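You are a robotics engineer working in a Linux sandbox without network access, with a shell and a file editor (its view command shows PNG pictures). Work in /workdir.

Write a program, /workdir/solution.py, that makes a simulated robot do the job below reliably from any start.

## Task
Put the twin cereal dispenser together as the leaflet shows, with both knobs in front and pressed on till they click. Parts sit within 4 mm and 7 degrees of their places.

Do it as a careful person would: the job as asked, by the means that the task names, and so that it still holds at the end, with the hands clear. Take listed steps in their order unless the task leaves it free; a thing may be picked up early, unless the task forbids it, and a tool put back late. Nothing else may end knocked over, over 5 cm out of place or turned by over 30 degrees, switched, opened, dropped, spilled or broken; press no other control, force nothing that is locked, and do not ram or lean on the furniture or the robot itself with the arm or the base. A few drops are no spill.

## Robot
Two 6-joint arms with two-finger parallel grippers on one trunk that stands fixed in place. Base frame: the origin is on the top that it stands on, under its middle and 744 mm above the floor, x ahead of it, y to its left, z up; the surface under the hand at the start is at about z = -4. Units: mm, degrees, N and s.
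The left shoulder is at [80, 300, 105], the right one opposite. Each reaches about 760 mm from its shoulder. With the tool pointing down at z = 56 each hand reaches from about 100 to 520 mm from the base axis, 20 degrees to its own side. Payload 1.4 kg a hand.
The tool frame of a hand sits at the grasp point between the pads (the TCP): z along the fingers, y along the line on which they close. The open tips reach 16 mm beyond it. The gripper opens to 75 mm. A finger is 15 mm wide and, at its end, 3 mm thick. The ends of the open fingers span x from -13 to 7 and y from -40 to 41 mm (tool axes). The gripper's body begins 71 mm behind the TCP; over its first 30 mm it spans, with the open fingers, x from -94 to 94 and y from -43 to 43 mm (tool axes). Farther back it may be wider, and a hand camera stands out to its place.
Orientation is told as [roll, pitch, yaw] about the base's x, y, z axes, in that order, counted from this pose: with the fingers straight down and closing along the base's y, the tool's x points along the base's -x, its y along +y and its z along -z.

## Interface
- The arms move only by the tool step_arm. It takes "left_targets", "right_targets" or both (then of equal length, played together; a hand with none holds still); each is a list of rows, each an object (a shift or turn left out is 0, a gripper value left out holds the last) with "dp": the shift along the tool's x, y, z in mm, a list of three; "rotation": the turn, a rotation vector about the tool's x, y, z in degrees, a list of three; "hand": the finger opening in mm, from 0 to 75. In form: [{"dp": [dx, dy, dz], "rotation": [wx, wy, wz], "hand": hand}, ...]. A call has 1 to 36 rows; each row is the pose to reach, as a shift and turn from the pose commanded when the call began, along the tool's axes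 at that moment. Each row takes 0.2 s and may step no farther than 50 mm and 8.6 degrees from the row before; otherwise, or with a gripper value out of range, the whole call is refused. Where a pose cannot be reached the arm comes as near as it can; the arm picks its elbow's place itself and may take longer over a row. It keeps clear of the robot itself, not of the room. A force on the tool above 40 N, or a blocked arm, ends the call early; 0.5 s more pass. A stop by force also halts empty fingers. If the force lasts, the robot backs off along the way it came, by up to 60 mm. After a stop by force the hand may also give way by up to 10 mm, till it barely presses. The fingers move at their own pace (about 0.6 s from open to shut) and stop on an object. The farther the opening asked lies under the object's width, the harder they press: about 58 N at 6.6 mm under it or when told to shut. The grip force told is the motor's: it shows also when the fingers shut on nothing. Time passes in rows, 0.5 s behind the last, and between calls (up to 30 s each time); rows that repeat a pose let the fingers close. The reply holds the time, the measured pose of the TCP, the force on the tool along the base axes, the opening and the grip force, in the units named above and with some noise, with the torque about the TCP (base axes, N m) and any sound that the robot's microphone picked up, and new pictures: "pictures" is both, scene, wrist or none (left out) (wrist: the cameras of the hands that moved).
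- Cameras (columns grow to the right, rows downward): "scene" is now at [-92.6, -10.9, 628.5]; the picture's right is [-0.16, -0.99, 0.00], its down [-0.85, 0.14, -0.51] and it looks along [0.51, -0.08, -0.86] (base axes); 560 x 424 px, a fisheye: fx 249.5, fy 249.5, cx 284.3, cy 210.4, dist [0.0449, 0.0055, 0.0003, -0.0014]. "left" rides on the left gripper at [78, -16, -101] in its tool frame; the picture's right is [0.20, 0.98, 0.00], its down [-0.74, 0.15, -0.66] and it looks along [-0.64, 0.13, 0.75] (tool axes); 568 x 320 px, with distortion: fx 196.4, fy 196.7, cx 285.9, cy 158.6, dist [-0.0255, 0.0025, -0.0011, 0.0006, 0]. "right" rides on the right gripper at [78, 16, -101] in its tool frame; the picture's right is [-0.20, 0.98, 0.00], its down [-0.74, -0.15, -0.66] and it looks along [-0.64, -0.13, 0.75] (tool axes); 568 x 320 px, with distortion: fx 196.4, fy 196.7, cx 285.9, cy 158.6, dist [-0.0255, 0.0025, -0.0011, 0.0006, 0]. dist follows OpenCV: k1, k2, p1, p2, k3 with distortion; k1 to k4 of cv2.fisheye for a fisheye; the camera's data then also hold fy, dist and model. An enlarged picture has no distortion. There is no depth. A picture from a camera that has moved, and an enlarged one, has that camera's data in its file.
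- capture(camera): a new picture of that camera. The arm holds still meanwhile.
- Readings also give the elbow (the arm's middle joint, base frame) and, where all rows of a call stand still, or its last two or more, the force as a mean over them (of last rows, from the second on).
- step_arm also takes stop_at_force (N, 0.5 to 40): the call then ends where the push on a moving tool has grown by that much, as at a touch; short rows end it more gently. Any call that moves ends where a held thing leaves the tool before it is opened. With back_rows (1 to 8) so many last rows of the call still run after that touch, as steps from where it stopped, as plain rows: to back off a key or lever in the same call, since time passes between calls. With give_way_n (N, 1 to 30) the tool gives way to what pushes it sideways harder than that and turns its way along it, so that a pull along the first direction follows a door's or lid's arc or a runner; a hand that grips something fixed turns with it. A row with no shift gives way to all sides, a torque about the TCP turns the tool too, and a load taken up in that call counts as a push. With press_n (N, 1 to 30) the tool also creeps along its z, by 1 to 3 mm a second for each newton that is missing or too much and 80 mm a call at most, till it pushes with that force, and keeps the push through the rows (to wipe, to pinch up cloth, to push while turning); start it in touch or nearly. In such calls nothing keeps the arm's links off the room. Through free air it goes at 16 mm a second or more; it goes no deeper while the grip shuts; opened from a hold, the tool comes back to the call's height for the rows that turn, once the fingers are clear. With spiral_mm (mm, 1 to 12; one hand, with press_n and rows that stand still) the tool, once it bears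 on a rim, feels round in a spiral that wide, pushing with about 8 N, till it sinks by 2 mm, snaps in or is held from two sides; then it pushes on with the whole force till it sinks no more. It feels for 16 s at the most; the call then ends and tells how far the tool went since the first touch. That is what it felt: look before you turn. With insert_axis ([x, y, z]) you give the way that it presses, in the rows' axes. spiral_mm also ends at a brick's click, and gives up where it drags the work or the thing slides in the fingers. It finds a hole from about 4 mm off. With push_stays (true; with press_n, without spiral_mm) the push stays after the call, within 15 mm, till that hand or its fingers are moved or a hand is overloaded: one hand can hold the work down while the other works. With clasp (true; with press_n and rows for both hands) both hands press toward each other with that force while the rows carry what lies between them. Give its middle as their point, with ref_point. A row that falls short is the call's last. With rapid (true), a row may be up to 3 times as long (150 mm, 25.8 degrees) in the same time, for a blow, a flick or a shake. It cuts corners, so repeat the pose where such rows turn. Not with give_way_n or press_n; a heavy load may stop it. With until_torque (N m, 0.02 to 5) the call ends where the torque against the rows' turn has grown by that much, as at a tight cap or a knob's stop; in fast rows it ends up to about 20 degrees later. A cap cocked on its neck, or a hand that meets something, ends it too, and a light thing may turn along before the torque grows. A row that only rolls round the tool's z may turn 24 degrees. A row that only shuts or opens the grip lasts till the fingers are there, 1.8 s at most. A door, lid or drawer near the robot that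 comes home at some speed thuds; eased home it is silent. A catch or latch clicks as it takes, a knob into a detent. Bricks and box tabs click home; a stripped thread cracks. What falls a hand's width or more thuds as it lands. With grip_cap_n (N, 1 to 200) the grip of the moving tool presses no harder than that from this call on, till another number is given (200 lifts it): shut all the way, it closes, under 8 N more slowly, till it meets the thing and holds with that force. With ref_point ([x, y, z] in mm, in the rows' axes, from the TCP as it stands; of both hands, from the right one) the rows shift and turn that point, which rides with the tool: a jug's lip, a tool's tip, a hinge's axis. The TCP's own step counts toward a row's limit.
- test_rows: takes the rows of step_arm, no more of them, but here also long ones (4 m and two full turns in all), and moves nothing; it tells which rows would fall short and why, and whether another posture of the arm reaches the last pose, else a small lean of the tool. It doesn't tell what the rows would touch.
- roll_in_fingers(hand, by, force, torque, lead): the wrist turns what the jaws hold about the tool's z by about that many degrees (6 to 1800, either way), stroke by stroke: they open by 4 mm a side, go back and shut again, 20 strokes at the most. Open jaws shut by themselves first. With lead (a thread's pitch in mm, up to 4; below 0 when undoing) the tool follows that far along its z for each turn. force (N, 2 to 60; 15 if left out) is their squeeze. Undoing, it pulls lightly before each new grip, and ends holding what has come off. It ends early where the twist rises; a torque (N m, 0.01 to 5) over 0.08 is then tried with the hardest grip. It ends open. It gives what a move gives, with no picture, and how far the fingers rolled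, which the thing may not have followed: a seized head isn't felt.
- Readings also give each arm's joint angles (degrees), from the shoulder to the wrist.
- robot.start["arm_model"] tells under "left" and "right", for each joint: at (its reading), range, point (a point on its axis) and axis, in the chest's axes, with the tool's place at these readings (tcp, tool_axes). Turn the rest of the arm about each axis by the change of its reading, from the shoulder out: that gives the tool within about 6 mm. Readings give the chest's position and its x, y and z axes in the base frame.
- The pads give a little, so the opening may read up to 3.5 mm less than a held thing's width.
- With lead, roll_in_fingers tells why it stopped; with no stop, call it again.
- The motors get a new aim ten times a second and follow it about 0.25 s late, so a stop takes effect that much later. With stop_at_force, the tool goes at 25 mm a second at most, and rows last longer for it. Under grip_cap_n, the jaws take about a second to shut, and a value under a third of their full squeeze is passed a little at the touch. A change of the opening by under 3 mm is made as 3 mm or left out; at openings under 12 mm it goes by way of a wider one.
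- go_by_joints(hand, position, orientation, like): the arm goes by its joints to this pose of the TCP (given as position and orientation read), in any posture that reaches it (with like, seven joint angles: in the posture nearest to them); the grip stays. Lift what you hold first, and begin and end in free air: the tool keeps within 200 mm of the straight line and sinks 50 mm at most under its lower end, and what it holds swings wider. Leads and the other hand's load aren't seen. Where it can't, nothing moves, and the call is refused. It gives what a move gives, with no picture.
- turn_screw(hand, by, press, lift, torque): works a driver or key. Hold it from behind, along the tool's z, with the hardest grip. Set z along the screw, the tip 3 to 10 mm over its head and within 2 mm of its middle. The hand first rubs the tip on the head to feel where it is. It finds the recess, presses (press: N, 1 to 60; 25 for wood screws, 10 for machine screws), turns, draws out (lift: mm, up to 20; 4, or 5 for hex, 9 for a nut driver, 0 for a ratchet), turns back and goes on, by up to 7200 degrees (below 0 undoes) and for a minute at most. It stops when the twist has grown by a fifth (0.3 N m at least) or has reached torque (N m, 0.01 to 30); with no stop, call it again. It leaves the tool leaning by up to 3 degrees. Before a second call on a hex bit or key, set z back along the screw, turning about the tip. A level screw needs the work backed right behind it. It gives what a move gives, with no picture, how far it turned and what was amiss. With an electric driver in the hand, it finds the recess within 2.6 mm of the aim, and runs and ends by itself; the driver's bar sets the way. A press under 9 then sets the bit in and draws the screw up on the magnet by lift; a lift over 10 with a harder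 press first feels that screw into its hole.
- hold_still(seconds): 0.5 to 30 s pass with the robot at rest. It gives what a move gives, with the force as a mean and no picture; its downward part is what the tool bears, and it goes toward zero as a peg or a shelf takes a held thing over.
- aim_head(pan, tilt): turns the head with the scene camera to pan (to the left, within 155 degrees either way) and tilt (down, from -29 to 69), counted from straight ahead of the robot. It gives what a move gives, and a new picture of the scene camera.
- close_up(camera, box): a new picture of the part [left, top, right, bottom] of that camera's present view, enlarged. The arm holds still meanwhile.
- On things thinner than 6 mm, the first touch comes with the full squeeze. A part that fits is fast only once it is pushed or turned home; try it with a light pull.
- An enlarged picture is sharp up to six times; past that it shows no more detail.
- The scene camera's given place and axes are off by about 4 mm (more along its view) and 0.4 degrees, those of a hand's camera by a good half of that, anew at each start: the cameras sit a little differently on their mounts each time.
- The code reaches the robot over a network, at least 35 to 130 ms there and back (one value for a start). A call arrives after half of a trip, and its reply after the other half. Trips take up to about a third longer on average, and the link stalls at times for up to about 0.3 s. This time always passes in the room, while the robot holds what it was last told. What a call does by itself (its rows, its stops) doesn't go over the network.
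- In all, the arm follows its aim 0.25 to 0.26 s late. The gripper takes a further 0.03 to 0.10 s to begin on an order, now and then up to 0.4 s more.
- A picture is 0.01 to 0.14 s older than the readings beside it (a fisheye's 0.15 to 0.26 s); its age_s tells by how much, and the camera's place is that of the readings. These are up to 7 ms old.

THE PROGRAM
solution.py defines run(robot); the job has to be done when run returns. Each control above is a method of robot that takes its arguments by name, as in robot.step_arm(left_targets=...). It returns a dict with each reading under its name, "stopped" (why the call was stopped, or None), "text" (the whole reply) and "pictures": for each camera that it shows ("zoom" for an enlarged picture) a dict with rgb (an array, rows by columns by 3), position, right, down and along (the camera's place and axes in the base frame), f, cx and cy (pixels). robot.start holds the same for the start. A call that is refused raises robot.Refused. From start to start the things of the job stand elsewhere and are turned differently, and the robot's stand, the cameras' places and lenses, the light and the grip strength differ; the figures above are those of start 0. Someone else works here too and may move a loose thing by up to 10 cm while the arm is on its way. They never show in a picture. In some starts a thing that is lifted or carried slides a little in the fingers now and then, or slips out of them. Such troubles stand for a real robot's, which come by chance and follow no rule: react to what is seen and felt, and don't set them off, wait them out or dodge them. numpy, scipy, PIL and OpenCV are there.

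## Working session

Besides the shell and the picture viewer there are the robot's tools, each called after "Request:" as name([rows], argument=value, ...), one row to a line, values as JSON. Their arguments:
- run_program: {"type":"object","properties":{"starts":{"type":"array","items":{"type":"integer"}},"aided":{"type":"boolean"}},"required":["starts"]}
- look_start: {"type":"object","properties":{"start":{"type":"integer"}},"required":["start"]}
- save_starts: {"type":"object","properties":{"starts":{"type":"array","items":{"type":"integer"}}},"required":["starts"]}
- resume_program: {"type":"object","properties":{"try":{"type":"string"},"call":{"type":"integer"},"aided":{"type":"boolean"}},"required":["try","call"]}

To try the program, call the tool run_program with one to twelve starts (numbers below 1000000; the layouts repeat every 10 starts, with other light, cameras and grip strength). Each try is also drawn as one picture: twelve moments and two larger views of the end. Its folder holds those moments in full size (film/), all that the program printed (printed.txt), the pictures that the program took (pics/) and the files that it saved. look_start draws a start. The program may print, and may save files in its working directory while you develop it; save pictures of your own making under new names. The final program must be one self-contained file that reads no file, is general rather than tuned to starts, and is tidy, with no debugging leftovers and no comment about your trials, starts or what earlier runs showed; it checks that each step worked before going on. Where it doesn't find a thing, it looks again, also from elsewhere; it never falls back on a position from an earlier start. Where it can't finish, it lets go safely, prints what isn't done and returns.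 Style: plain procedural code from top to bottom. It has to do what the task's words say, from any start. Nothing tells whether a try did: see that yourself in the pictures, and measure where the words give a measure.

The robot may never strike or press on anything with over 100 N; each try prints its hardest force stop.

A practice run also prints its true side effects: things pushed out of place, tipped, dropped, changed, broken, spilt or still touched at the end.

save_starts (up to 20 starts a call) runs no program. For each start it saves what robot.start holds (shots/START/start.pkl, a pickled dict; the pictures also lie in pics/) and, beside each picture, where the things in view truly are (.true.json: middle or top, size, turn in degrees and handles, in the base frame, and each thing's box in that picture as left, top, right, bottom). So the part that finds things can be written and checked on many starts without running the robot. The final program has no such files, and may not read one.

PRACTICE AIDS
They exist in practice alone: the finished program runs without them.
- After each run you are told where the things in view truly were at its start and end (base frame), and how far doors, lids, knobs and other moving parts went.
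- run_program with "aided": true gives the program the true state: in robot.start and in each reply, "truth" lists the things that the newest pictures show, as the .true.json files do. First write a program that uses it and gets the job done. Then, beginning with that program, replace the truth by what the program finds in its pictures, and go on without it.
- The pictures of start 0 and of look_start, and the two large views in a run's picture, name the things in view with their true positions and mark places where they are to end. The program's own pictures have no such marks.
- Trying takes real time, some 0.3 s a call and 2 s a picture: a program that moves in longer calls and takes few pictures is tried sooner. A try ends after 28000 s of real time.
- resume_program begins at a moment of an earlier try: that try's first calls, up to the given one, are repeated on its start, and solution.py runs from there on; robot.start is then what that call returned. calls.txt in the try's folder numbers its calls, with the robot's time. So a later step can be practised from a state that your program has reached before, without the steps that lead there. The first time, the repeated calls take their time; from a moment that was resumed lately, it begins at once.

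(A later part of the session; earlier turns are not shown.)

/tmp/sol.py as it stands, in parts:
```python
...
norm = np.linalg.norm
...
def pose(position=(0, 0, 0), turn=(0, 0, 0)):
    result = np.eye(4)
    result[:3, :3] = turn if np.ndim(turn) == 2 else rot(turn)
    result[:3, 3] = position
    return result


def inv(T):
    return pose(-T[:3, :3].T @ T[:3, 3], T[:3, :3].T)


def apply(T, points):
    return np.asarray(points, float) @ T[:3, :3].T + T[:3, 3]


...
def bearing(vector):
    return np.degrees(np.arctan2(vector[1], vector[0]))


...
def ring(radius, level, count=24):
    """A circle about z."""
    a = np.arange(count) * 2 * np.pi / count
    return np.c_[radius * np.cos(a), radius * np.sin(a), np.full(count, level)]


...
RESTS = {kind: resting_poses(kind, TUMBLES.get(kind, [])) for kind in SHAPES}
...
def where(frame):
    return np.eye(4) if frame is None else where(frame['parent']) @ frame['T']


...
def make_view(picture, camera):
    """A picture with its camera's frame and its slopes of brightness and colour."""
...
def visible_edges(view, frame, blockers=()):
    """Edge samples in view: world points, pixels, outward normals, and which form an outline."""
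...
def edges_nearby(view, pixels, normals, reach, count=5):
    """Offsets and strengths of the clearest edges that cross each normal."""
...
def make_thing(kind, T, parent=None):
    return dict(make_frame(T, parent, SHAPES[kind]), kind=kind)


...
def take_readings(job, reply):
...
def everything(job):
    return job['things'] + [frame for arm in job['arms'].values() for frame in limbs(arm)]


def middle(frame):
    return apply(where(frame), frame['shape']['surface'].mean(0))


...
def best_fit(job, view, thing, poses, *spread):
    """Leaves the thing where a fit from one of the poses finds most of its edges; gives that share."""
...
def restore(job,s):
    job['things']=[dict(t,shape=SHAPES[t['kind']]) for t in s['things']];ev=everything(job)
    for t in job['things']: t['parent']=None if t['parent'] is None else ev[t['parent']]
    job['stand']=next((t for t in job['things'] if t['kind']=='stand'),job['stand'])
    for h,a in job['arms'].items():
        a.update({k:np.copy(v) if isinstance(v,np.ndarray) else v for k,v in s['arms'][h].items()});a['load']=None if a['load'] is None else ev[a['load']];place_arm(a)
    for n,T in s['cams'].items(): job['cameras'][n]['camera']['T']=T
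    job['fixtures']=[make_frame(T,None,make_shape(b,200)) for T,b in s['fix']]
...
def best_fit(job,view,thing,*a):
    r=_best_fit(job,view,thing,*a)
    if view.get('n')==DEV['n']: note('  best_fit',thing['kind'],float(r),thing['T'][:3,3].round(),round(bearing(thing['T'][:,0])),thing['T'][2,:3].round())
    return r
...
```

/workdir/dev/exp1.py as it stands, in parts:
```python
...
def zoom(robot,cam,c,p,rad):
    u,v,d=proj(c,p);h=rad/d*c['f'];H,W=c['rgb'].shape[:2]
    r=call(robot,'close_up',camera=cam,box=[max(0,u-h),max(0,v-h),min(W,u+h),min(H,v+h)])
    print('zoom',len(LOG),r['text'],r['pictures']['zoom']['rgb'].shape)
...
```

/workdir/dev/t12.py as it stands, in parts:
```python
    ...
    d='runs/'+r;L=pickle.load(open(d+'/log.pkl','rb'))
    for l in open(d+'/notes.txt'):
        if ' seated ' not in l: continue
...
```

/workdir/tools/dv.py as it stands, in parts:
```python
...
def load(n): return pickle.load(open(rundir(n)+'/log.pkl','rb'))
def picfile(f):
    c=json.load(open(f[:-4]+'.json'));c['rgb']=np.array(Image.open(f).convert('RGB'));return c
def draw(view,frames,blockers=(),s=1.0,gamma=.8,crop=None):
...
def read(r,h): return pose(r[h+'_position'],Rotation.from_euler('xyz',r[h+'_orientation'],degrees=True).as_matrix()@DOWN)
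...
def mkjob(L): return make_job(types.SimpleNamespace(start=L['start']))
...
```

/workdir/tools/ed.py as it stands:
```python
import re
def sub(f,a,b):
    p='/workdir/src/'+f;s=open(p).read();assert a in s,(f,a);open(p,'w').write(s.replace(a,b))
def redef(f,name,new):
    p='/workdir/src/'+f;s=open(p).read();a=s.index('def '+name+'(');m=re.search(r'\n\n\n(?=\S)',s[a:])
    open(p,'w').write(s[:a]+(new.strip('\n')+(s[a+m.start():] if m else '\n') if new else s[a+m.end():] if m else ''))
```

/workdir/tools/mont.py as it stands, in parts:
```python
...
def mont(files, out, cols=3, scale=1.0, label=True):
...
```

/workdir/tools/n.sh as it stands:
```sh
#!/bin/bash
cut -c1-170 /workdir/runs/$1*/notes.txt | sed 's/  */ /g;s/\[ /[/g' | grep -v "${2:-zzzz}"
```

```bash
cd /workdir && sed -i "s#'src/#'#" /tmp/e.py && python3 /tmp/e.py; ls runs/017_start110/pics | sed -n '70,84p' | tr '\n' ' '; cat tools/mont.py; grep -n '^\s*\(39\|40\|43\|483\) ' runs/017_start110/calls.txt | cut -c1-150;  cat dev/t5.py dev/t10.py
```

```text
043_zoom.png 044_zoom.json 044_zoom.png 046_zoom.json 046_zoom.png 047_zoom.json 047_zoom.png 048_zoom.json 048_zoom.png 049_zoom.json 049_zoom.png 050_zoom.json 050_zoom.png 051_zoom.json 051_zoom.png import sys, numpy as np
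from PIL import Image, ImageDraw
def mont(files, out, cols=3, scale=1.0, label=True):
    ims=[Image.open(f).convert('RGB') if isinstance(f,str) else Image.fromarray(f) for f in files]
    ims=[im.resize((int(im.width*scale),int(im.height*scale)),Image.LANCZOS) for im in ims]
    w=max(i.width for i in ims);h=max(i.height for i in ims)
    rows=(len(ims)+cols-1)//cols
    M=Image.new('RGB',(w*cols,h*rows))
    d=ImageDraw.Draw(M)
    for k,im in enumerate(ims):
        M.paste(im,((k%cols)*w,(k//cols)*h))
        if label: d.text(((k%cols)*w+3,(k//cols)*h+3),'/'.join(files[k].split('/')[-3:]) if isinstance(files[k],str) else str(k),fill=(0,255,255))
    M.save(out)
if __name__=='__main__':
    mont(sys.argv[4:],sys.argv[1],int(sys.argv[2]),float(sys.argv[3]))
39:39 55.7 s close_up
40:40 56.2 s close_up
43:43 57.6 s close_up
483:483 712.7 s close_up
exec(open('/workdir/tools/dv.py').read())
import os
def scene(d):
    c=d+'/scene.pkl'
    if not os.path.exists(c):
        L=pickle.load(open(d+'/log.pkl','rb'));pickle.dump(dict(start=L['start'],ck=L['ck'][min(L['ck'])]),open(c,'wb'))
    L=pickle.load(open(c,'rb'));job=mkjob(L);restore(job,L['ck']);job['things']=[]
    Z=sorted(glob.glob(d+'/pics/*zoom.png'),key=lambda f:int(f.split('/')[-1].split('_')[0]))[:3]
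    cam=make_frame(pose([0,0,4])@told_pose(picfile(Z[0])))
    V=[]
    for z in Z:
        p=picfile(z);V.append(make_view(p,make_frame(pose([0,0,4])@told_pose(p))))
    G=[]
    for t in L['start']['truth'][:11]:
        n=t['name'].split()[-1];G.append(dict(make_frame(pose(t['centre'][:2]+[RESTS[n][0][2,3]],[0,0,t['yaw']+90])@pose([9.4 if n=='wheel' else 0,0,0]),None,SHAPES[n]),kind=n))
    return job,V,G
if __name__=='__main__':
  for d in ['runs/016_start108','runs/016_start106','runs/016_start102','runs/015_start2','runs/016_start101']:
    job,V,G=scene(d)
    for g in G:
        kind=g['kind']
        if kind not in('stand','hopper','knob'): continue
        o=[]
        for view in V:
            rest=RESTS[kind][0];surface=apply(rest,SHAPES[kind]['surface']);step=max(3.0, norm(surface[:, :2], axis=1).max() / 11)
            spots=np.array([middle(g)*[1,1,0]])
            if not in_picture(view,project(view,spots+surface.mean(0)))[0]: continue
            free=uncovered(view,everything(job));col=free&has_colour_of(view,kind)
            maps=free*edge_maps(view,max(1,round(.6*step*view['f']/norm(spots[0]-where(view['camera'])[:3,3]))))
            cells=cells_of(view,spots[:,None]+surface[::len(surface)//40]);beside=cells_of(view,spots[:,None]+ring(11*step+14,8,16))
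            o.append(np.array([col[cells].mean(),maps.max(0)[cells].mean(),(free&has_colour_of(view,'table'))[beside].sum()/free[beside].sum()]))
        print(d[-3:],kind,*o)
__name__='x';exec(open('/workdir/dev/t5.py').read())
_w=open('dev/wrap.py').read();exec(_w[_w.index('def vs_truth'):_w.index('def run(')])
def note(*a): print(*a)
def fake(d,job):
    Z=[picfile(f) for f in sorted(glob.glob(d+'/pics/*zoom.png'),key=lambda f:int(f.split('/')[-1].split('_')[0]))[:14]]
    def take_view(job,name,points=None):
        cam=job['cameras']['scene']['camera'];job['n']=job.get('n',0)+1
        def ok(p):
            v=dict(p,camera=cam,size=np.array(p['rgb'].shape[1::-1]));c=points.mean(0);return in_picture(v,project(v,c+.6*(points-c))).mean()+p['f']*1e-5
        return make_view(max(Z,key=ok),cam)
    def aim_head(job,pan,tilt):
        job['cameras']['scene']=make_view(Z[0],make_frame(pose([0,0,8])@told_pose(Z[0])));return job['cameras']['scene']
    return take_view,aim_head,lambda job:[make_view(p,job['cameras']['scene']['camera']) for p in Z[:3]]
for d in sorted(sum((glob.glob('runs/'+a) for a in sys.argv[1:]),[])):
    if not os.path.exists(d+'/log.pkl'): continue
    job,V,G=scene(d);take_view,aim_head,survey=fake(d,job);t0=time.time()
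    find_everything(job,10);print(d[-4:],job['n'],round(time.time()-t0),' '.join('%s%.2f'%(t['kind'][0],t['share']) for t in job['things']));vs_truth(job)
```

```bash
cd /workdir && cat > /tmp/a.py <<'E'
exec(open('/workdir/tools/dv.py').read())
d='runs/017_start110'
L=load((17,110));ns=[n for n,c,*_ in L['log'] if c=='close_up']
Z=sorted(glob.glob(d+'/pics/*zoom.png'),key=lambda f:int(f.split('/')[-1].split('_')[0]));print(len(ns),len(Z))
m=dict(zip(ns,Z))
mont([cv2.resize(np.array(Image.open(m[n]).convert('RGB')),(240,240)) for n in(39,40,91,43,93,483,484,482) if n in m],'v/a.png',4)
print([(t['centre'],t['yaw']) for t in L['start']['truth'] if 'knob' in t['name']], Image.open(m[40]).size,picfile(m[40])['f'])
E
python3 /tmp/a.py;  tools/n.sh 017_start110 'glide\|camfit\|line_up\|gap\|CHECK\|watching\|short\|down\|press' | awk '$1>492' | grep -v 'best_fit [^k]\|knob 0.[012]\|True' | head -40
```

```text
424 424
[([306.0, 492.0, 11.0], -114.0), ([233.0, -220.0, 11.0], -130.0)] (560, 560) 2089.1
553 823s REPLY step_arm None {'heard': 'snap'}
560 832s seated knob [-0.23 -0.11 -0.07 10.26 0.37 0.33] 0.45 0.39
573 852s best_fit knob 0.47 [261. -27. 130.] 84 [0. 0. 1.]
574 852s best_fit knob 0.68 [310. -38. 29.] -4 [0. 0. 1.]
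1169 852s SETBACK a knob lies so that no hand can take it
1179 1085s best_fit knob 0.46 [261. -27. 130.] 84 [0. 0. 1.]
1180 1085s best_fit knob 0.34 [270. -153. 17.] -37 [0. 0. 1.]
1181 1085s best_fit knob 0.36 [310. -30. 130.] 86 [0. 0. 1.]
1182 1085s best_fit knob 0.66 [340. -40. 29.] 178 [-0. 0. 1.]
1766 1085s SETBACK a knob lies so that no hand can take it
1776 1291s best_fit knob 0.47 [261. -27. 130.] 84 [0. 0. 1.]
1777 1291s best_fit knob 0.35 [270. -153. 17.] -37 [0. 0. 1.]
1779 1291s best_fit knob 0.47 [328. -39. 29.] -9 [-0. 0. 1.]
1894 1291s plan knob right 2.85 45.00 [261. -27.] [213. 330. 17.]
1897 1353s measure knob False 0.20 d [0. 0. 0. 0. 0. 0.]
1899 1357s SETBACK a knob is not where it was
1910 1366s best_fit knob 0.47 [261. -27. 130.] 84 [0. 0. 1.]
1911 1366s best_fit knob 0.34 [270. -153. 17.] -37 [0. 0. 1.]
1912 1366s best_fit knob 0.43 [327. -39. 29.] 169 [-0. 0. 1.]
2486 1366s SETBACK a knob lies so that no hand can take it
2496 1586s best_fit knob 0.47 [261. -27. 130.] 84 [0. 0. 1.]
2497 1586s best_fit knob 0.35 [310. -30. 130.] 86 [0. 0. 1.]
2498 1586s best_fit knob 0.34 [270. -153. 17.] -37 [0. 0. 1.]
2500 1586s best_fit knob 0.65 [344. -40. 29.] 178 [0. -0. 1.]
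3103 1586s SETBACK a knob lies so that no hand can take it
3113 1814s best_fit knob 0.47 [261. -27. 130.] 84 [0. 0. 1.]
3114 1814s best_fit knob 0.34 [270. -153. 17.] -37 [0. 0. 1.]
3233 1814s plan knob right 1.68 37.50 [261. -27.] [225. -195. 17.]
3236 1877s measure knob False 0.16 d [0. 0. 0. 0. 0. 0.]
3238 1881s SETBACK a knob is not where it was
3249 1890s best_fit knob 0.47 [261. -27. 130.] 84 [0. 0. 1.]
3250 1890s best_fit knob 0.35 [270. -153. 17.] -37 [0. 0. 1.]
3392 1890s plan knob right 1.26 52.50 [261. -27.] [486. 164. 17.]
3395 1957s measure knob False 0.17 d [0. 0. 0. 0. 0. 0.]
3397 1961s SETBACK a knob is not where it was
3408 1970s best_fit knob 0.47 [261. -27. 130.] 84 [0. 0. 1.]
3409 1970s best_fit knob 0.34 [270. -153. 17.] -37 [0. 0. 1.]
3410 1970s best_fit knob 0.36 [310. -30. 130.] 86 [0. 0. 1.]
3413 1970s best_fit knob 0.65 [344. -40. 29.] 178 [0. -0. 1.]
4001 1970s SETBACK a knob lies so that no hand can take it
```

View /workdir/v/a.png

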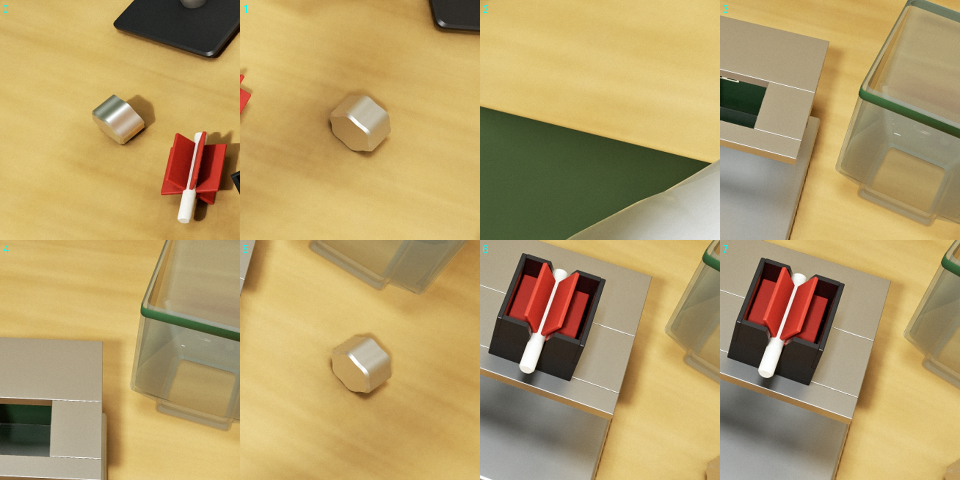

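```bash
cd /workdir && cat > dev/t16.py <<'E'
exec(open('/workdir/tools/dv.py').read())
out=[]
for d in sorted(glob.glob('/workdir/runs/01[5-7]*')):
    try: L=pickle.load(open(d+'/log.pkl','rb'))
    except Exception: continue
    log={e[0]:e for e in L['log']};ns=[n for n,c,*_ in L['log'] if c=='close_up']
    Z=sorted(glob.glob(d+'/pics/*zoom.png'),key=lambda f:int(f.split('/')[-1].split('_')[0]));m=dict(zip(ns,Z))
    snaps=sorted([(n,s) for n,s in L['ck'].items()]+[(f['n'],f['before']) for f in L['fits']],key=lambda x:x[0]);first=min(L['ck'],default=10**6)
    lines=[l for l in open(d+'/notes.txt') if 'best_fit' in l];seen=set()
    cnt={}
    for l in lines: cnt[l.split()[0]]=cnt.get(l.split()[0],0)+1
    for l in lines:
        n=int(l.split()[0]);kind=l.split()[3];v=[float(x) for x in re.findall(r'-?\d+\.?\d*',l[l.index(kind):])]
        if n not in m or cnt[str(n)]>1 or log[n][2]['camera']!='scene' or len(v)<8: continue
        key=(kind,round(v[1]/4),round(v[2]/4),v[3],tuple(v[5:]))
        if key in seen: continue
        seen.add(key)
        s=[s for k,s in snaps if k<=n and k>=first];s=s[-1] if s else [s for k,s in snaps if k>n][0] if any(k>n for k,_ in snaps) else None
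        if s is None: continue
        tr=[t for t in log[n][3].get('truth',[])+(L['start']['truth'] if n<first else []) if t['name'].endswith(kind)]
        out.append(dict(run=d[-12:],n=n,kind=kind,v=v,file=m[n],snap=s,early=n<first,truth=[t['centre'] for t in tr],reply={k:x for k,x in log[n][3].items() if k!='truth'}))
pickle.dump((L['start'],out),open('/workdir/dev/cands.pkl','wb'))
import collections;print(collections.Counter(o['kind'] for o in out))
E
python3 dev/t16.py; cat > dev/t17.py <<'E'
exec(open('/workdir/tools/dv.py').read())
st,C=pickle.load(open('/workdir/dev/cands.pkl','rb'));job=mkjob(dict(start=st))
def setup(c):
    s=dict(c['snap'],fix=[]);restore(job,s);take_readings(job,c['reply']);p=picfile(c['file']);v=c['v'];kind=c['kind']
    cam=job['cameras']['scene']['camera'];view=make_view(p,cam)
    rest=min(RESTS[kind],key=lambda r:norm(r[2,:3]-v[5:8]));h=v[4]-bearing(rest[:,0]) if abs(v[5])<.5 else 0
    T=pose(turn=[0,0,h])@rest;T[:3,3]=v[1:4]
    if kind=='stand': T[2,3]=0
    th=make_thing(kind,T)
    job['things']=[t for t in job['things'] if not(t['kind']==kind and t['parent'] is None)]
    lab=min([norm(np.array(t[:2])-middle(th)[:2]) for t in c['truth']],default=99)
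    return view,th,lab
def detail(view,th,blockers):
    P,px,nm,ol=visible_edges(view,th,blockers)
    if len(P)<4: return nm,ol,np.zeros(len(P))
    scale=view['f']/apply(inv(where(view['camera'])),P)[:,2:];unit=np.hypot(.5,.3*scale)
    pl,s=edges_nearby(view,px,nm,int(max(5,4*unit.mean())))
    return nm,ol,(s*np.exp(-.5*(pl/unit/1.2)**2)).max(1)
if __name__=='__main__':
    R=[]
    for i,c in enumerate(C):
        view,th,lab=setup(c);T=th['T'];k=c['kind']
        sh=best_fit(job,view,th,[T@pose(turn=[a,0,0]) for a in((0,20,40) if k=='knob' and abs(c['v'][5])>.5 else (0,))],4,6)
        R.append(dict(i=i,kind=k,lab=lab,share=sh,old=c['v'][0],T=th['T'],d=detail(view,th,everything(job)),all=len(visible_edges(view,th)[0]),scale=view['f']/norm(middle(th)-where(view['camera'])[:3,3])))
    pickle.dump(R,open('/workdir/dev/cands2.pkl','wb'))
E
time python3 dev/t17.py
```

```text
Counter({'knob': 191, 'hopper': 120, 'lid': 94, 'chute': 82, 'wheel': 69, 'stand': 38})
real	0m36.641s
user	0m35.880s
sys	0m0.200s
```

```bash
cd /workdir && cat > /tmp/a.py <<'E'
__name__='x';exec(open('/workdir/dev/t17.py').read())
R=pickle.load(open('/workdir/dev/cands2.pkl','rb'))
def allround(r,nb=6):
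    nm,ol,m=r['d'];nm,m=nm[ol],m[ol]
    w=np.clip(nm@ring(1,0,12)[:,:2].T,0,None)**4
    return (m@w)/(w.sum(0)+2)
for kind in('knob','hopper','lid','chute','wheel','stand'):
    rs=[r for r in R if r['kind']==kind];lab=np.array([r['lab']<(8 if kind=='knob' else 20) for r in rs])
    F={'share':[r['share'] for r in rs],'vis':[len(r['d'][0])/max(1,r['all']) for r in rs],'round':[allround(r).mean() for r in rs],'low':[np.sort(allround(r))[:6].mean() for r in rs]}
    print(kind,lab.sum(),(~lab).sum())
    for k,f in F.items(): f=np.array(f);print('  ',k.ljust(6),np.sort(f[lab])[:9],'|',np.sort(f[~lab])[::-1][:9])
rs=sorted([r for r in R if r['kind']=='knob' and r['lab']<8],key=lambda r:r['share'])[:12]
ims=[]
for r in rs:
    view,th,_=setup(C[r['i']]);th['T']=r['T'];ims.append(draw(view,[th],everything(job),s=4.2/r['scale'],crop=(250,250),gamma=1))
mont(ims,'v/a.png',4)
E
python3 /tmp/a.py
```

```text
knob 64 127
   share  [ 0.00  0.00  0.00  0.31  0.34  0.37  0.38  0.38  0.38] | [ 0.60  0.59  0.57  0.56  0.53  0.52  0.52  0.51  0.49]
   vis    [ 0.00  0.00  0.00  0.33  0.37  0.37  0.37  0.40  0.48] | [ 1.00  1.00  1.00  1.00  1.00  1.00  1.00  1.00  1.00]
   round  [ 0.00  0.00  0.00  0.26  0.27  0.30  0.33  0.34  0.36] | [ 0.68  0.67  0.58  0.53  0.52  0.52  0.51  0.50  0.50]
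   low    [ 0.00  0.00  0.00  0.07  0.12  0.16  0.17  0.17  0.18] | [ 0.62  0.61  0.50  0.49  0.48  0.46  0.45  0.45  0.42]
hopper 61 59
   share  [ 0.00  0.00  0.00  0.39  0.39  0.40  0.42  0.43  0.56] | [ 0.40  0.37  0.33  0.31  0.30  0.28  0.28  0.26  0.23]
   vis    [ 0.00  0.00  0.01  0.06  0.22  0.25  0.26  0.30  0.32] | [ 1.00  1.00  1.00  1.00  1.00  1.00  1.00  1.00  1.00]
   round  [ 0.00  0.00  0.00  0.24  0.30  0.35  0.36  0.37  0.38] | [ 0.24  0.24  0.23  0.23  0.22  0.21  0.20  0.19  0.19]
   low    [ 0.00  0.00  0.00  0.09  0.11  0.15  0.15  0.17  0.19] | [ 0.13  0.12  0.11  0.10  0.10  0.09  0.09  0.09  0.09]
lid 66 28
   share  [ 0.00  0.48  0.49  0.50  0.50  0.52  0.54  0.54  0.54] | [ 0.29  0.27  0.22  0.18  0.18  0.18  0.17  0.15  0.13]
   vis    [ 0.00  0.35  0.38  0.51  0.52  0.53  0.60  0.65  0.67] | [ 1.00  1.00  1.00  1.00  1.00  1.00  1.00  1.00  0.97]
   round  [ 0.00  0.34  0.42  0.45  0.47  0.50  0.50  0.50  0.51] | [ 0.29  0.23  0.22  0.20  0.20  0.20  0.16  0.14  0.14]
   low    [ 0.00  0.04  0.17  0.23  0.25  0.28  0.28  0.35  0.35] | [ 0.11  0.10  0.10  0.08  0.07  0.06  0.06  0.06  0.06]
chute 78 4
   share  [ 0.00  0.00  0.00  0.21  0.46  0.46  0.47  0.48  0.56] | [ 0.11  0.00  0.00  0.00]
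   vis    [ 0.00  0.00  0.00  0.24  0.49  0.49  0.56  0.59  0.62] | [ 0.97  0.00  0.00  0.00]
   round  [ 0.00  0.00  0.00  0.12  0.39  0.39  0.40  0.41  0.45] | [ 0.09  0.00  0.00  0.00]
   low    [ 0.00  0.00  0.00  0.02  0.29  0.30  0.31  0.37  0.38] | [ 0.03  0.00  0.00  0.00]
wheel 65 4
   share  [ 0.00  0.48  0.55  0.55  0.57  0.57  0.57  0.58  0.60] | [ 0.56  0.23  0.19  0.17]
   vis    [ 0.00  0.04  0.04  0.60  0.68  0.92  0.93  0.95  0.97] | [ 0.92  0.90  0.89  0.87]
   round  [ 0.00  0.18  0.26  0.49  0.49  0.54  0.54  0.58  0.58] | [ 0.59  0.20  0.17  0.15]
   low    [ 0.00  0.03  0.05  0.36  0.37  0.46  0.46  0.47  0.47] | [ 0.52  0.09  0.09  0.08]
stand 12 26
   share  [ 0.50  0.61  0.65  0.67  0.68  0.69  0.70  0.71  0.72] | [ 0.89  0.82  0.75  0.75  0.74  0.74  0.74  0.74  0.72]
   vis    [ 0.39  0.70  0.74  0.74  0.75  0.76  0.76  0.79  1.00] | [ 1.00  1.00  1.00  1.00  1.00  1.00  1.00  0.99  0.98]
   round  [ 0.39  0.51  0.57  0.57  0.60  0.60  0.60  0.61  0.63] | [ 0.67  0.67  0.66  0.65  0.65  0.64  0.64  0.63  0.63]
   low    [ 0.11  0.37  0.45  0.47  0.48  0.50  0.50  0.52  0.55] | [ 0.60  0.60  0.60  0.59  0.57  0.56  0.56  0.55  0.54]
```

View /workdir/v/a.png

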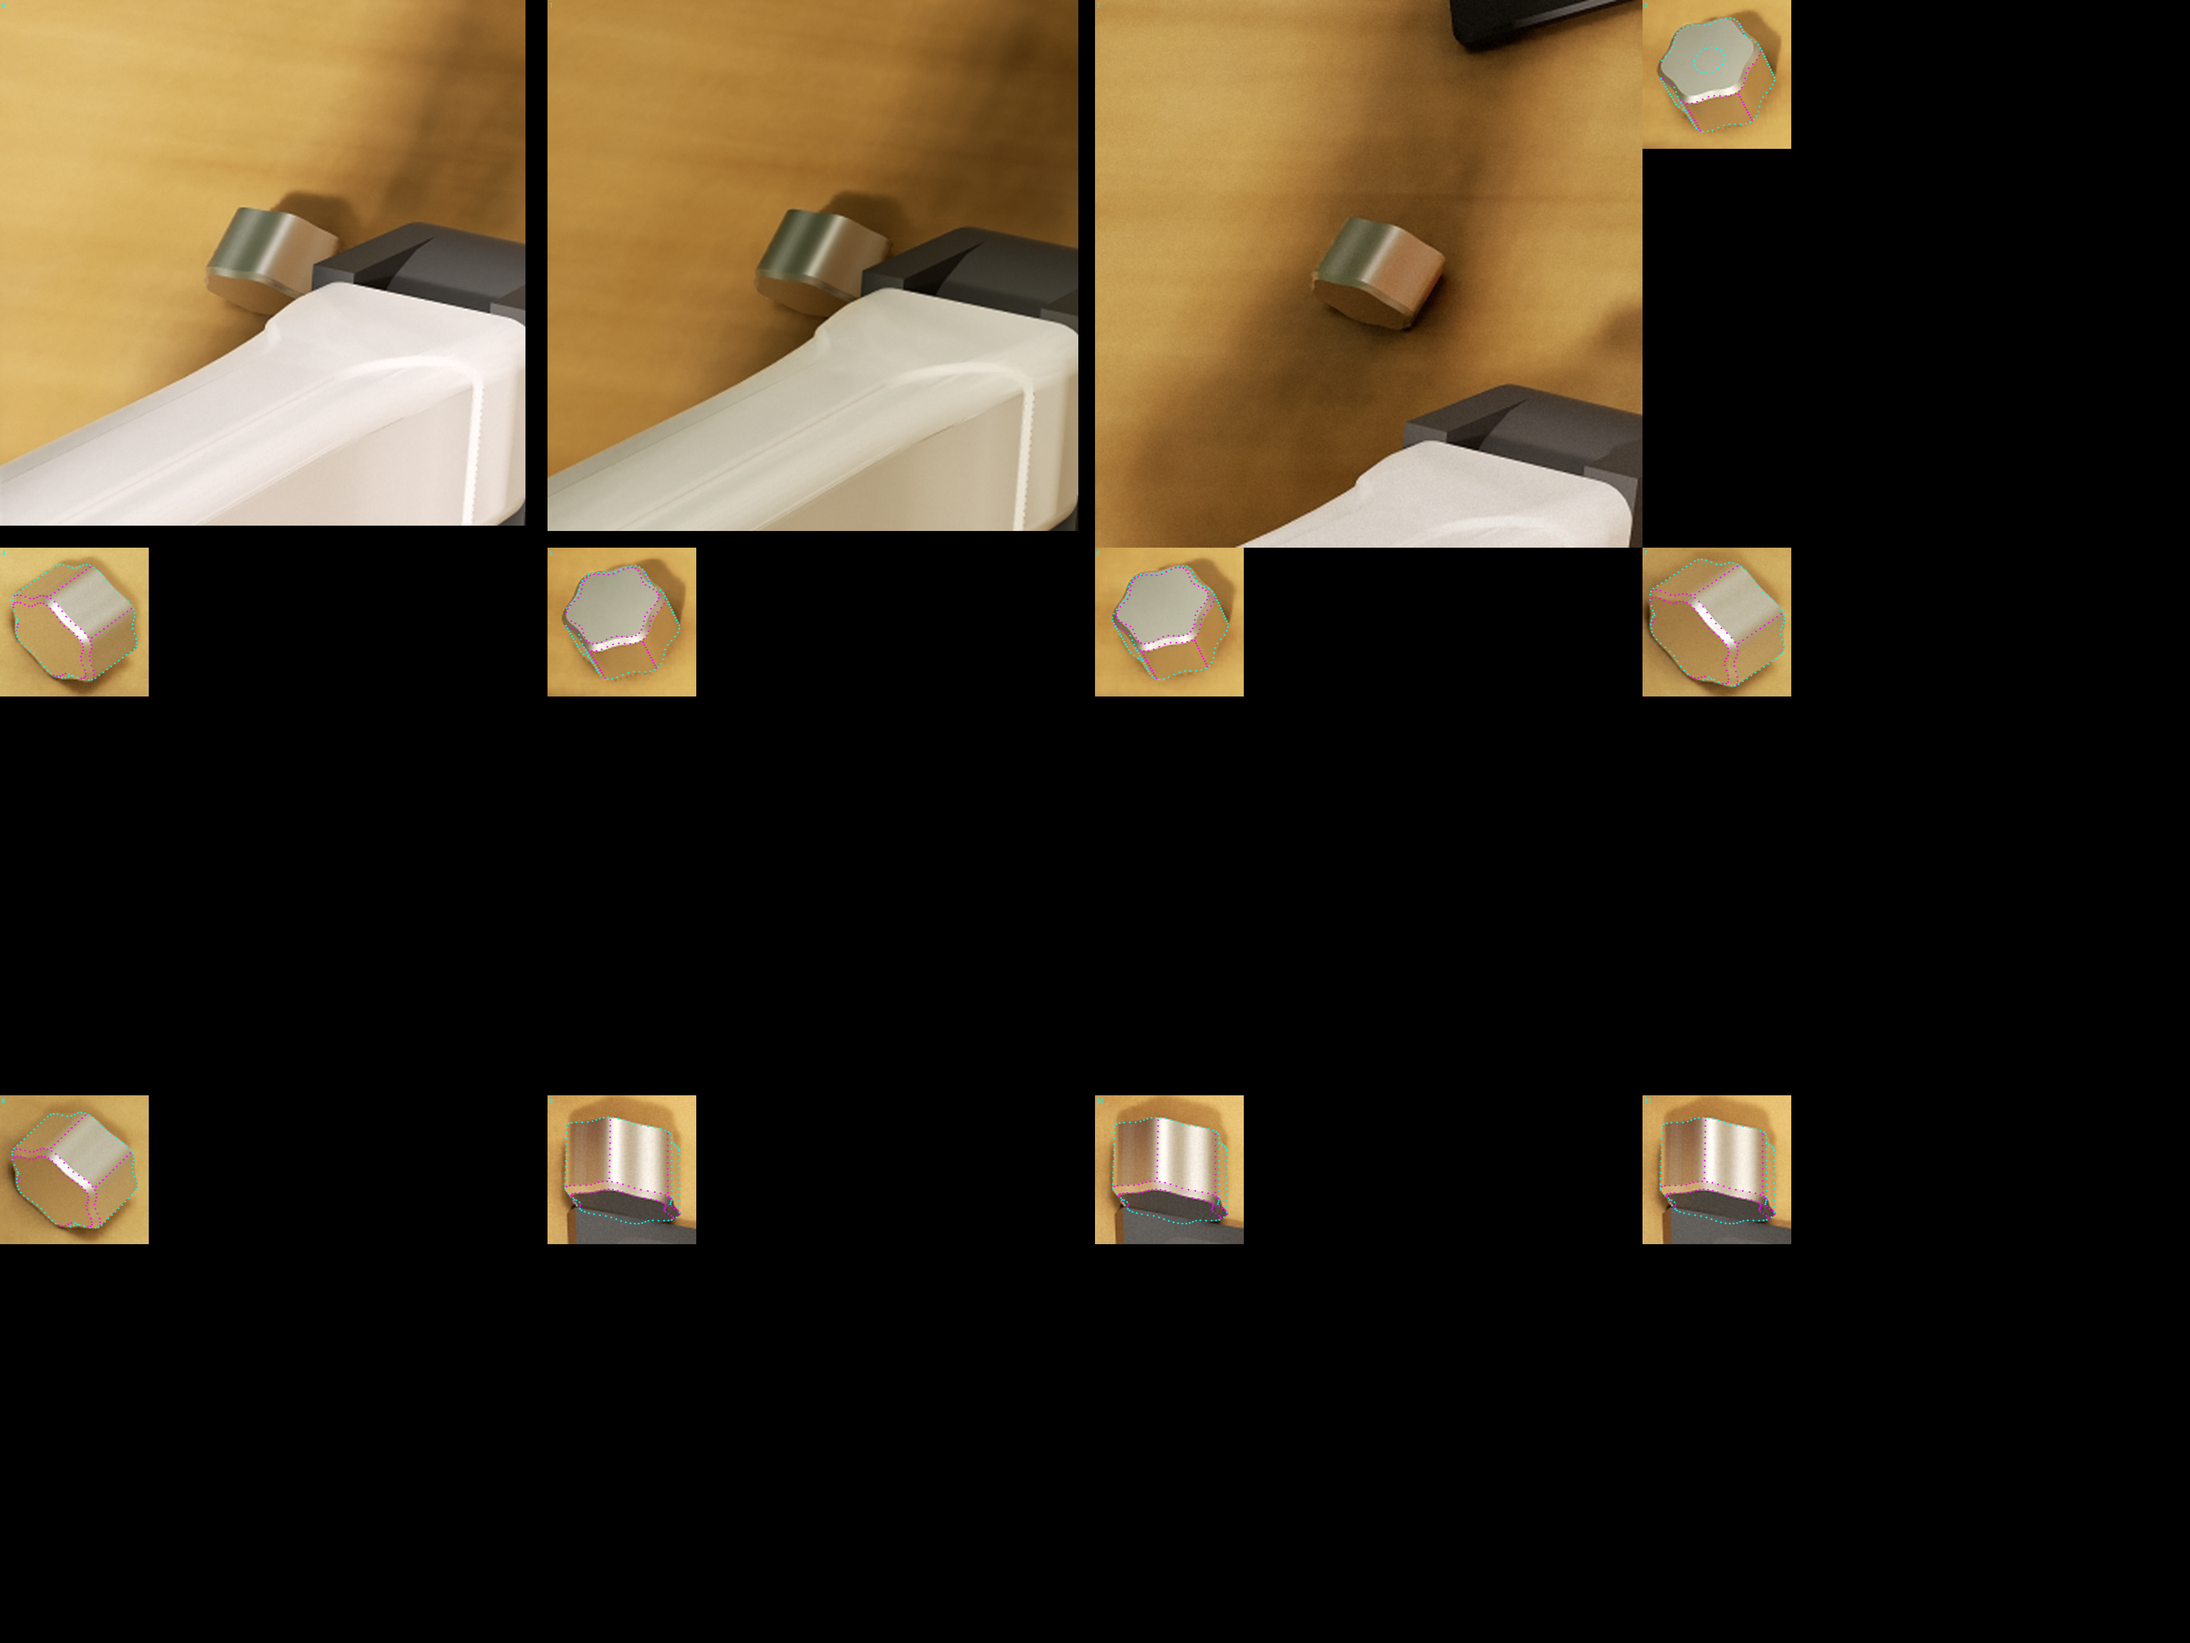

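```bash
cd /workdir && python3 - <<'E'
s=open('dev/t16.py').read()
s=s.replace("tr=[t for t in log[n][3].get('truth',[])+(L['start']['truth'] if n<first else []) if","tr=[t for t in ALL if").replace("    cnt={}\n","    cnt={};ALL=list({str(t['centre']):t for e in L['log'] for t in (e[3].get('truth') or [])}.values())+L['start']['truth']\n").replace("01[5-7]","01[6-7]")
open('dev/t16.py','w').write(s)
s=open('dev/t17.py').read()
s=s.replace("return nm,ol,np.zeros(len(P))","return nm,ol,np.zeros((len(P),5)),np.zeros((len(P),5))").replace("return nm,ol,(s*np.exp(-.5*(pl/unit/1.2)**2)).max(1)","g=np.geomspace(1e-5,3,500);return nm,ol,np.interp(s,.7*g*g/(g*g+.012**2)+.3*g/(g+.06),g),pl/unit")
open('dev/t17.py','w').write(s)
E
python3 dev/t16.py; python3 dev/t17.py; cat > /tmp/a.py <<'E'
__name__='x';exec(open('/workdir/dev/t17.py').read())
R=pickle.load(open('/workdir/dev/cands2.pkl','rb'))
def feats(r,th):
    nm,ol,p,d=r['d'];m=(p*p/(p*p+th*th)*np.exp(-.5*(d/1.2)**2)).max(1,initial=0);w0=np.where(ol,1,.6)
    w=np.clip(nm@ring(1,0,12)[:,:2].T,0,None)**4
    a=(m*ol@w)/(ol@w+2);w=w+np.roll(w,6,1);b=(m*w0@w)/(w0@w+2)
    return {'share':m@w0/(w0.sum()+3),'occl':m@w0/(w0.sum()+3+.4*(r['all']-len(m))),'round':a.mean(),'geo':np.exp(np.log(a+.05).mean())-.05,'dirgeo':np.exp(np.log(b+.02).mean())}
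for kind in('knob','hopper'):
  rs=[r for r in R if r['kind']==kind];lab=np.array([r['lab']<(9 if kind=='knob' else 20) for r in rs]);print(kind,lab.sum(),(~lab).sum())
  for th in(.012,.006,.003):
    F=[feats(r,th) for r in rs]
    for k in F[0]: f=np.array([x[k] for x in F]);print(th,k.ljust(6),np.sort(f[lab])[:7],'|',np.sort(f[~lab])[::-1][:9])
  print([(C[r['i']]['run'][:3]+C[r['i']]['run'][-3:],C[r['i']]['v'][1:4],round(r['lab'])) for r,l,x in zip(rs,lab,f) if not l and x>np.sort(f[~lab])[-7]])
E
python3 /tmp/a.py
```

```text
Counter({'knob': 168, 'hopper': 106, 'lid': 82, 'chute': 66, 'wheel': 57, 'stand': 31})
knob 56 112
0.012 share  [ 0.00  0.00  0.40  0.45  0.45  0.45  0.46] | [ 0.68  0.68  0.62  0.57  0.57  0.56  0.55  0.55  0.54]
0.012 occl   [ 0.00  0.00  0.34  0.34  0.35  0.36  0.38] | [ 0.68  0.68  0.55  0.53  0.52  0.49  0.48  0.48  0.47]
0.012 round  [ 0.00  0.00  0.39  0.39  0.43  0.43  0.43] | [ 0.76  0.76  0.65  0.58  0.55  0.48  0.45  0.45  0.41]
0.012 geo    [ 0.00  0.00  0.31  0.32  0.33  0.33  0.40] | [ 0.76  0.76  0.65  0.57  0.54  0.37  0.35  0.29  0.28]
0.012 dirgeo [ 0.02  0.02  0.41  0.45  0.46  0.46  0.47] | [ 0.69  0.68  0.56  0.53  0.52  0.46  0.41  0.38  0.36]
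0.006 share  [ 0.00  0.00  0.46  0.50  0.50  0.51  0.51] | [ 0.73  0.73  0.62  0.59  0.58  0.58  0.57  0.56  0.56]
0.006 occl   [ 0.00  0.00  0.37  0.37  0.38  0.38  0.41] | [ 0.73  0.73  0.58  0.56  0.55  0.55  0.53  0.51  0.50]
0.006 round  [ 0.00  0.00  0.43  0.45  0.45  0.45  0.49] | [ 0.80  0.79  0.67  0.61  0.58  0.53  0.51  0.47  0.46]
0.006 geo    [ 0.00  0.00  0.32  0.34  0.38  0.39  0.41] | [ 0.79  0.79  0.67  0.60  0.57  0.45  0.43  0.36  0.35]
0.006 dirgeo [ 0.02  0.02  0.47  0.51  0.51  0.52  0.52] | [ 0.74  0.73  0.59  0.57  0.56  0.52  0.50  0.41  0.40]
0.003 share  [ 0.00  0.00  0.50  0.52  0.53  0.54  0.54] | [ 0.76  0.76  0.62  0.60  0.59  0.59  0.59  0.59  0.58]
0.003 occl   [ 0.00  0.00  0.38  0.39  0.39  0.39  0.43] | [ 0.76  0.76  0.60  0.59  0.58  0.57  0.57  0.55  0.55]
0.003 round  [ 0.00  0.00  0.46  0.46  0.46  0.48  0.51] | [ 0.81  0.81  0.68  0.62  0.59  0.57  0.56  0.50  0.49]
0.003 geo    [ 0.00  0.00  0.33  0.35  0.41  0.42  0.43] | [ 0.81  0.81  0.67  0.61  0.58  0.51  0.47  0.45  0.41]
0.003 dirgeo [ 0.02  0.02  0.51  0.53  0.54  0.55  0.55] | [ 0.76  0.76  0.60  0.59  0.58  0.56  0.55  0.49  0.44]
[('016102', [332.0, -212.0, 17.0], 218), ('016104', [315.0, 469.0, 17.0], 9), ('016104', [314.0, 471.0, 17.0], 11), ('016108', [243.0, -228.0, 17.0], 11), ('017106', [392.0, 498.0, 17.0], 10), ('017108', [244.0, -228.0, 17.0], 10)]
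hopper 49 57
0.012 share  [ 0.00  0.00  0.43  0.45  0.46  0.46  0.48] | [ 0.45  0.40  0.38  0.36  0.32  0.29  0.28  0.26  0.26]
0.012 occl   [ 0.00  0.00  0.09  0.28  0.29  0.30  0.34] | [ 0.26  0.26  0.25  0.25  0.25  0.25  0.24  0.24  0.24]
0.012 round  [ 0.00  0.00  0.27  0.34  0.39  0.40  0.41] | [ 0.26  0.26  0.26  0.25  0.24  0.22  0.22  0.21  0.20]
0.012 geo    [ 0.00  0.00  0.18  0.23  0.23  0.25  0.28] | [ 0.20  0.18  0.18  0.18  0.18  0.17  0.17  0.16  0.16]
0.012 dirgeo [ 0.02  0.02  0.43  0.46  0.47  0.47  0.49] | [ 0.41  0.39  0.34  0.31  0.31  0.27  0.27  0.25  0.25]
0.006 share  [ 0.00  0.00  0.47  0.48  0.48  0.49  0.50] | [ 0.48  0.43  0.39  0.38  0.32  0.30  0.30  0.29  0.28]
0.006 occl   [ 0.00  0.00  0.09  0.29  0.30  0.32  0.36] | [ 0.29  0.28  0.28  0.27  0.27  0.27  0.27  0.27  0.26]
0.006 round  [ 0.00  0.00  0.28  0.36  0.41  0.43  0.43] | [ 0.28  0.27  0.27  0.27  0.26  0.25  0.24  0.24  0.23]
0.006 geo    [ 0.00  0.00  0.19  0.24  0.24  0.25  0.29] | [ 0.23  0.21  0.21  0.21  0.21  0.21  0.20  0.20  0.19]
0.006 dirgeo [ 0.02  0.02  0.47  0.48  0.49  0.50  0.51] | [ 0.44  0.41  0.36  0.32  0.32  0.30  0.28  0.28  0.28]
0.003 share  [ 0.00  0.00  0.48  0.50  0.51  0.51  0.51] | [ 0.50  0.45  0.42  0.41  0.33  0.33  0.33  0.32  0.32]
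0.003 occl   [ 0.00  0.00  0.10  0.30  0.31  0.33  0.36] | [ 0.33  0.32  0.32  0.30  0.30  0.30  0.29  0.29  0.29]
0.003 round  [ 0.00  0.00  0.28  0.36  0.42  0.44  0.44] | [ 0.30  0.30  0.29  0.29  0.28  0.28  0.28  0.27  0.27]
0.003 geo    [ 0.00  0.00  0.20  0.24  0.24  0.25  0.29] | [ 0.26  0.26  0.25  0.25  0.24  0.24  0.24  0.23  0.23]
0.003 dirgeo [ 0.02  0.02  0.49  0.51  0.51  0.52  0.52] | [ 0.48  0.43  0.39  0.34  0.33  0.33  0.32  0.32  0.31]
[('016106', [642.0, 182.0, 0.0], 202), ('017106', [498.0, 454.0, 0.0], 178), ('017108', [512.0, -109.0, 0.0], 114), ('017108', [122.0, 522.0, 0.0], 453), ('017110', [423.0, 467.0, 0.0], 157), ('017113', [389.0, 507.0, 0.0], 181)]
```

```bash
cd /workdir && cat > /tmp/a.py <<'E'
__name__='x';exec(open('/workdir/dev/t17.py').read())
R=[r for r in pickle.load(open('/workdir/dev/cands2.pkl','rb')) if len(r['d'][0])>3]
def feats(r,th):
    nm,ol,p,d=r['d'];m=((.7*p*p/(p*p+th*th)+.3*p/(p+.06))*np.exp(-.5*(d/1.2)**2)).max(1,initial=0);w0=np.where(ol,1,.6)
    w=np.clip(nm@ring(1,0,12)[:,:2].T,0,None)**4
    a=(m*ol@w)/(ol@w+2);c=(m*w0@w)/(w0@w+3);sh=m@w0/(w0.sum()+3);geo=np.exp(np.log(a+.05).mean())-.05
    return {'share':sh,'geo':geo,'geoall':np.exp(np.log(c+.05).mean())-.05,'sqrt':np.sqrt(c).mean()**2,'sqrtol':np.sqrt(a).mean()**2,'mix':(sh+geo)/2}
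for kind in('knob','hopper','lid','chute','wheel'):
  rs=[r for r in R if r['kind']==kind];lab=np.array([r['lab']<(14 if kind=='knob' else 25) or C[r['i']]['v'][1:3]==[332,-212] for r in rs]);print(kind,lab.sum(),(~lab).sum())
  for th in(.012,):
    F=[feats(r,th) for r in rs]
    for k in F[0]:
        f=np.array([x[k] for x in F])
        if kind in('knob','hopper') or k=='sqrt': print(th,k.ljust(6),np.sort(f[lab])[:9],'|',np.sort(f[~lab])[::-1][:9])
  if kind=='knob':
    f=np.array([x['geo'] for x in F]);o=np.argsort(f);ims=[]
    for j in [j for j in o if lab[j]][:5]+[j for j in o[::-1] if not lab[j]][:5]:
        r=rs[j];view,th,_=setup(C[r['i']]);th['T']=r['T'];ims.append(draw(view,[th],everything(job),s=2.2/r['scale'],crop=(190,190),gamma=1)[:190,:190])
    mont(ims,'v/a.png',5)
E
python3 /tmp/a.py
```

```text
knob 60 84
0.012 share  [ 0.34  0.36  0.38  0.38  0.39  0.39  0.40  0.40  0.40] | [ 0.57  0.52  0.52  0.51  0.51  0.49  0.41  0.39  0.39]
0.012 geo    [ 0.27  0.27  0.28  0.29  0.29  0.34  0.35  0.35  0.36] | [ 0.31  0.27  0.26  0.26  0.25  0.23  0.23  0.23  0.22]
0.012 geoall [ 0.24  0.26  0.30  0.31  0.32  0.32  0.34  0.34  0.35] | [ 0.26  0.23  0.23  0.22  0.20  0.20  0.20  0.20  0.19]
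0.012 sqrt   [ 0.27  0.28  0.31  0.33  0.33  0.34  0.35  0.35  0.36] | [ 0.29  0.28  0.27  0.25  0.24  0.23  0.23  0.23  0.23]
0.012 sqrtol [ 0.30  0.30  0.31  0.31  0.33  0.35  0.37  0.37  0.37] | [ 0.35  0.33  0.32  0.30  0.29  0.26  0.26  0.26  0.26]
0.012 mix    [ 0.32  0.35  0.36  0.37  0.38  0.39  0.40  0.40  0.40] | [ 0.39  0.39  0.35  0.32  0.32  0.31  0.30  0.30  0.30]
hopper 47 55
0.012 share  [ 0.38  0.39  0.40  0.41  0.43  0.53  0.58  0.58  0.60] | [ 0.40  0.36  0.33  0.33  0.30  0.27  0.26  0.24  0.23]
0.012 geo    [ 0.17  0.21  0.22  0.22  0.25  0.27  0.30  0.33  0.37] | [ 0.18  0.16  0.16  0.15  0.15  0.15  0.15  0.15  0.14]
0.012 geoall [ 0.17  0.20  0.21  0.22  0.24  0.26  0.29  0.33  0.35] | [ 0.18  0.18  0.17  0.17  0.16  0.16  0.16  0.16  0.15]
0.012 sqrt   [ 0.19  0.22  0.25  0.26  0.27  0.31  0.32  0.36  0.36] | [ 0.19  0.19  0.18  0.18  0.17  0.17  0.16  0.16  0.16]
0.012 sqrtol [ 0.18  0.23  0.26  0.27  0.28  0.32  0.33  0.35  0.38] | [ 0.19  0.18  0.17  0.17  0.16  0.16  0.16  0.16  0.16]
0.012 mix    [ 0.29  0.34  0.37  0.38  0.39  0.39  0.40  0.41  0.45] | [ 0.26  0.25  0.23  0.22  0.20  0.20  0.20  0.19  0.19]
lid 55 19
0.012 sqrt   [ 0.02  0.15  0.42  0.43  0.44  0.46  0.46  0.47  0.47] | [ 0.22  0.21  0.16  0.16  0.15  0.15  0.11  0.10  0.10]
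chute 60 0
0.012 sqrt   [ 0.12  0.43  0.43  0.44  0.45  0.54  0.54  0.55  0.56] | []
wheel 53 3
0.012 sqrt   [ 0.09  0.12  0.48  0.48  0.51  0.51  0.52  0.54  0.54] | [ 0.49  0.15  0.13]
```

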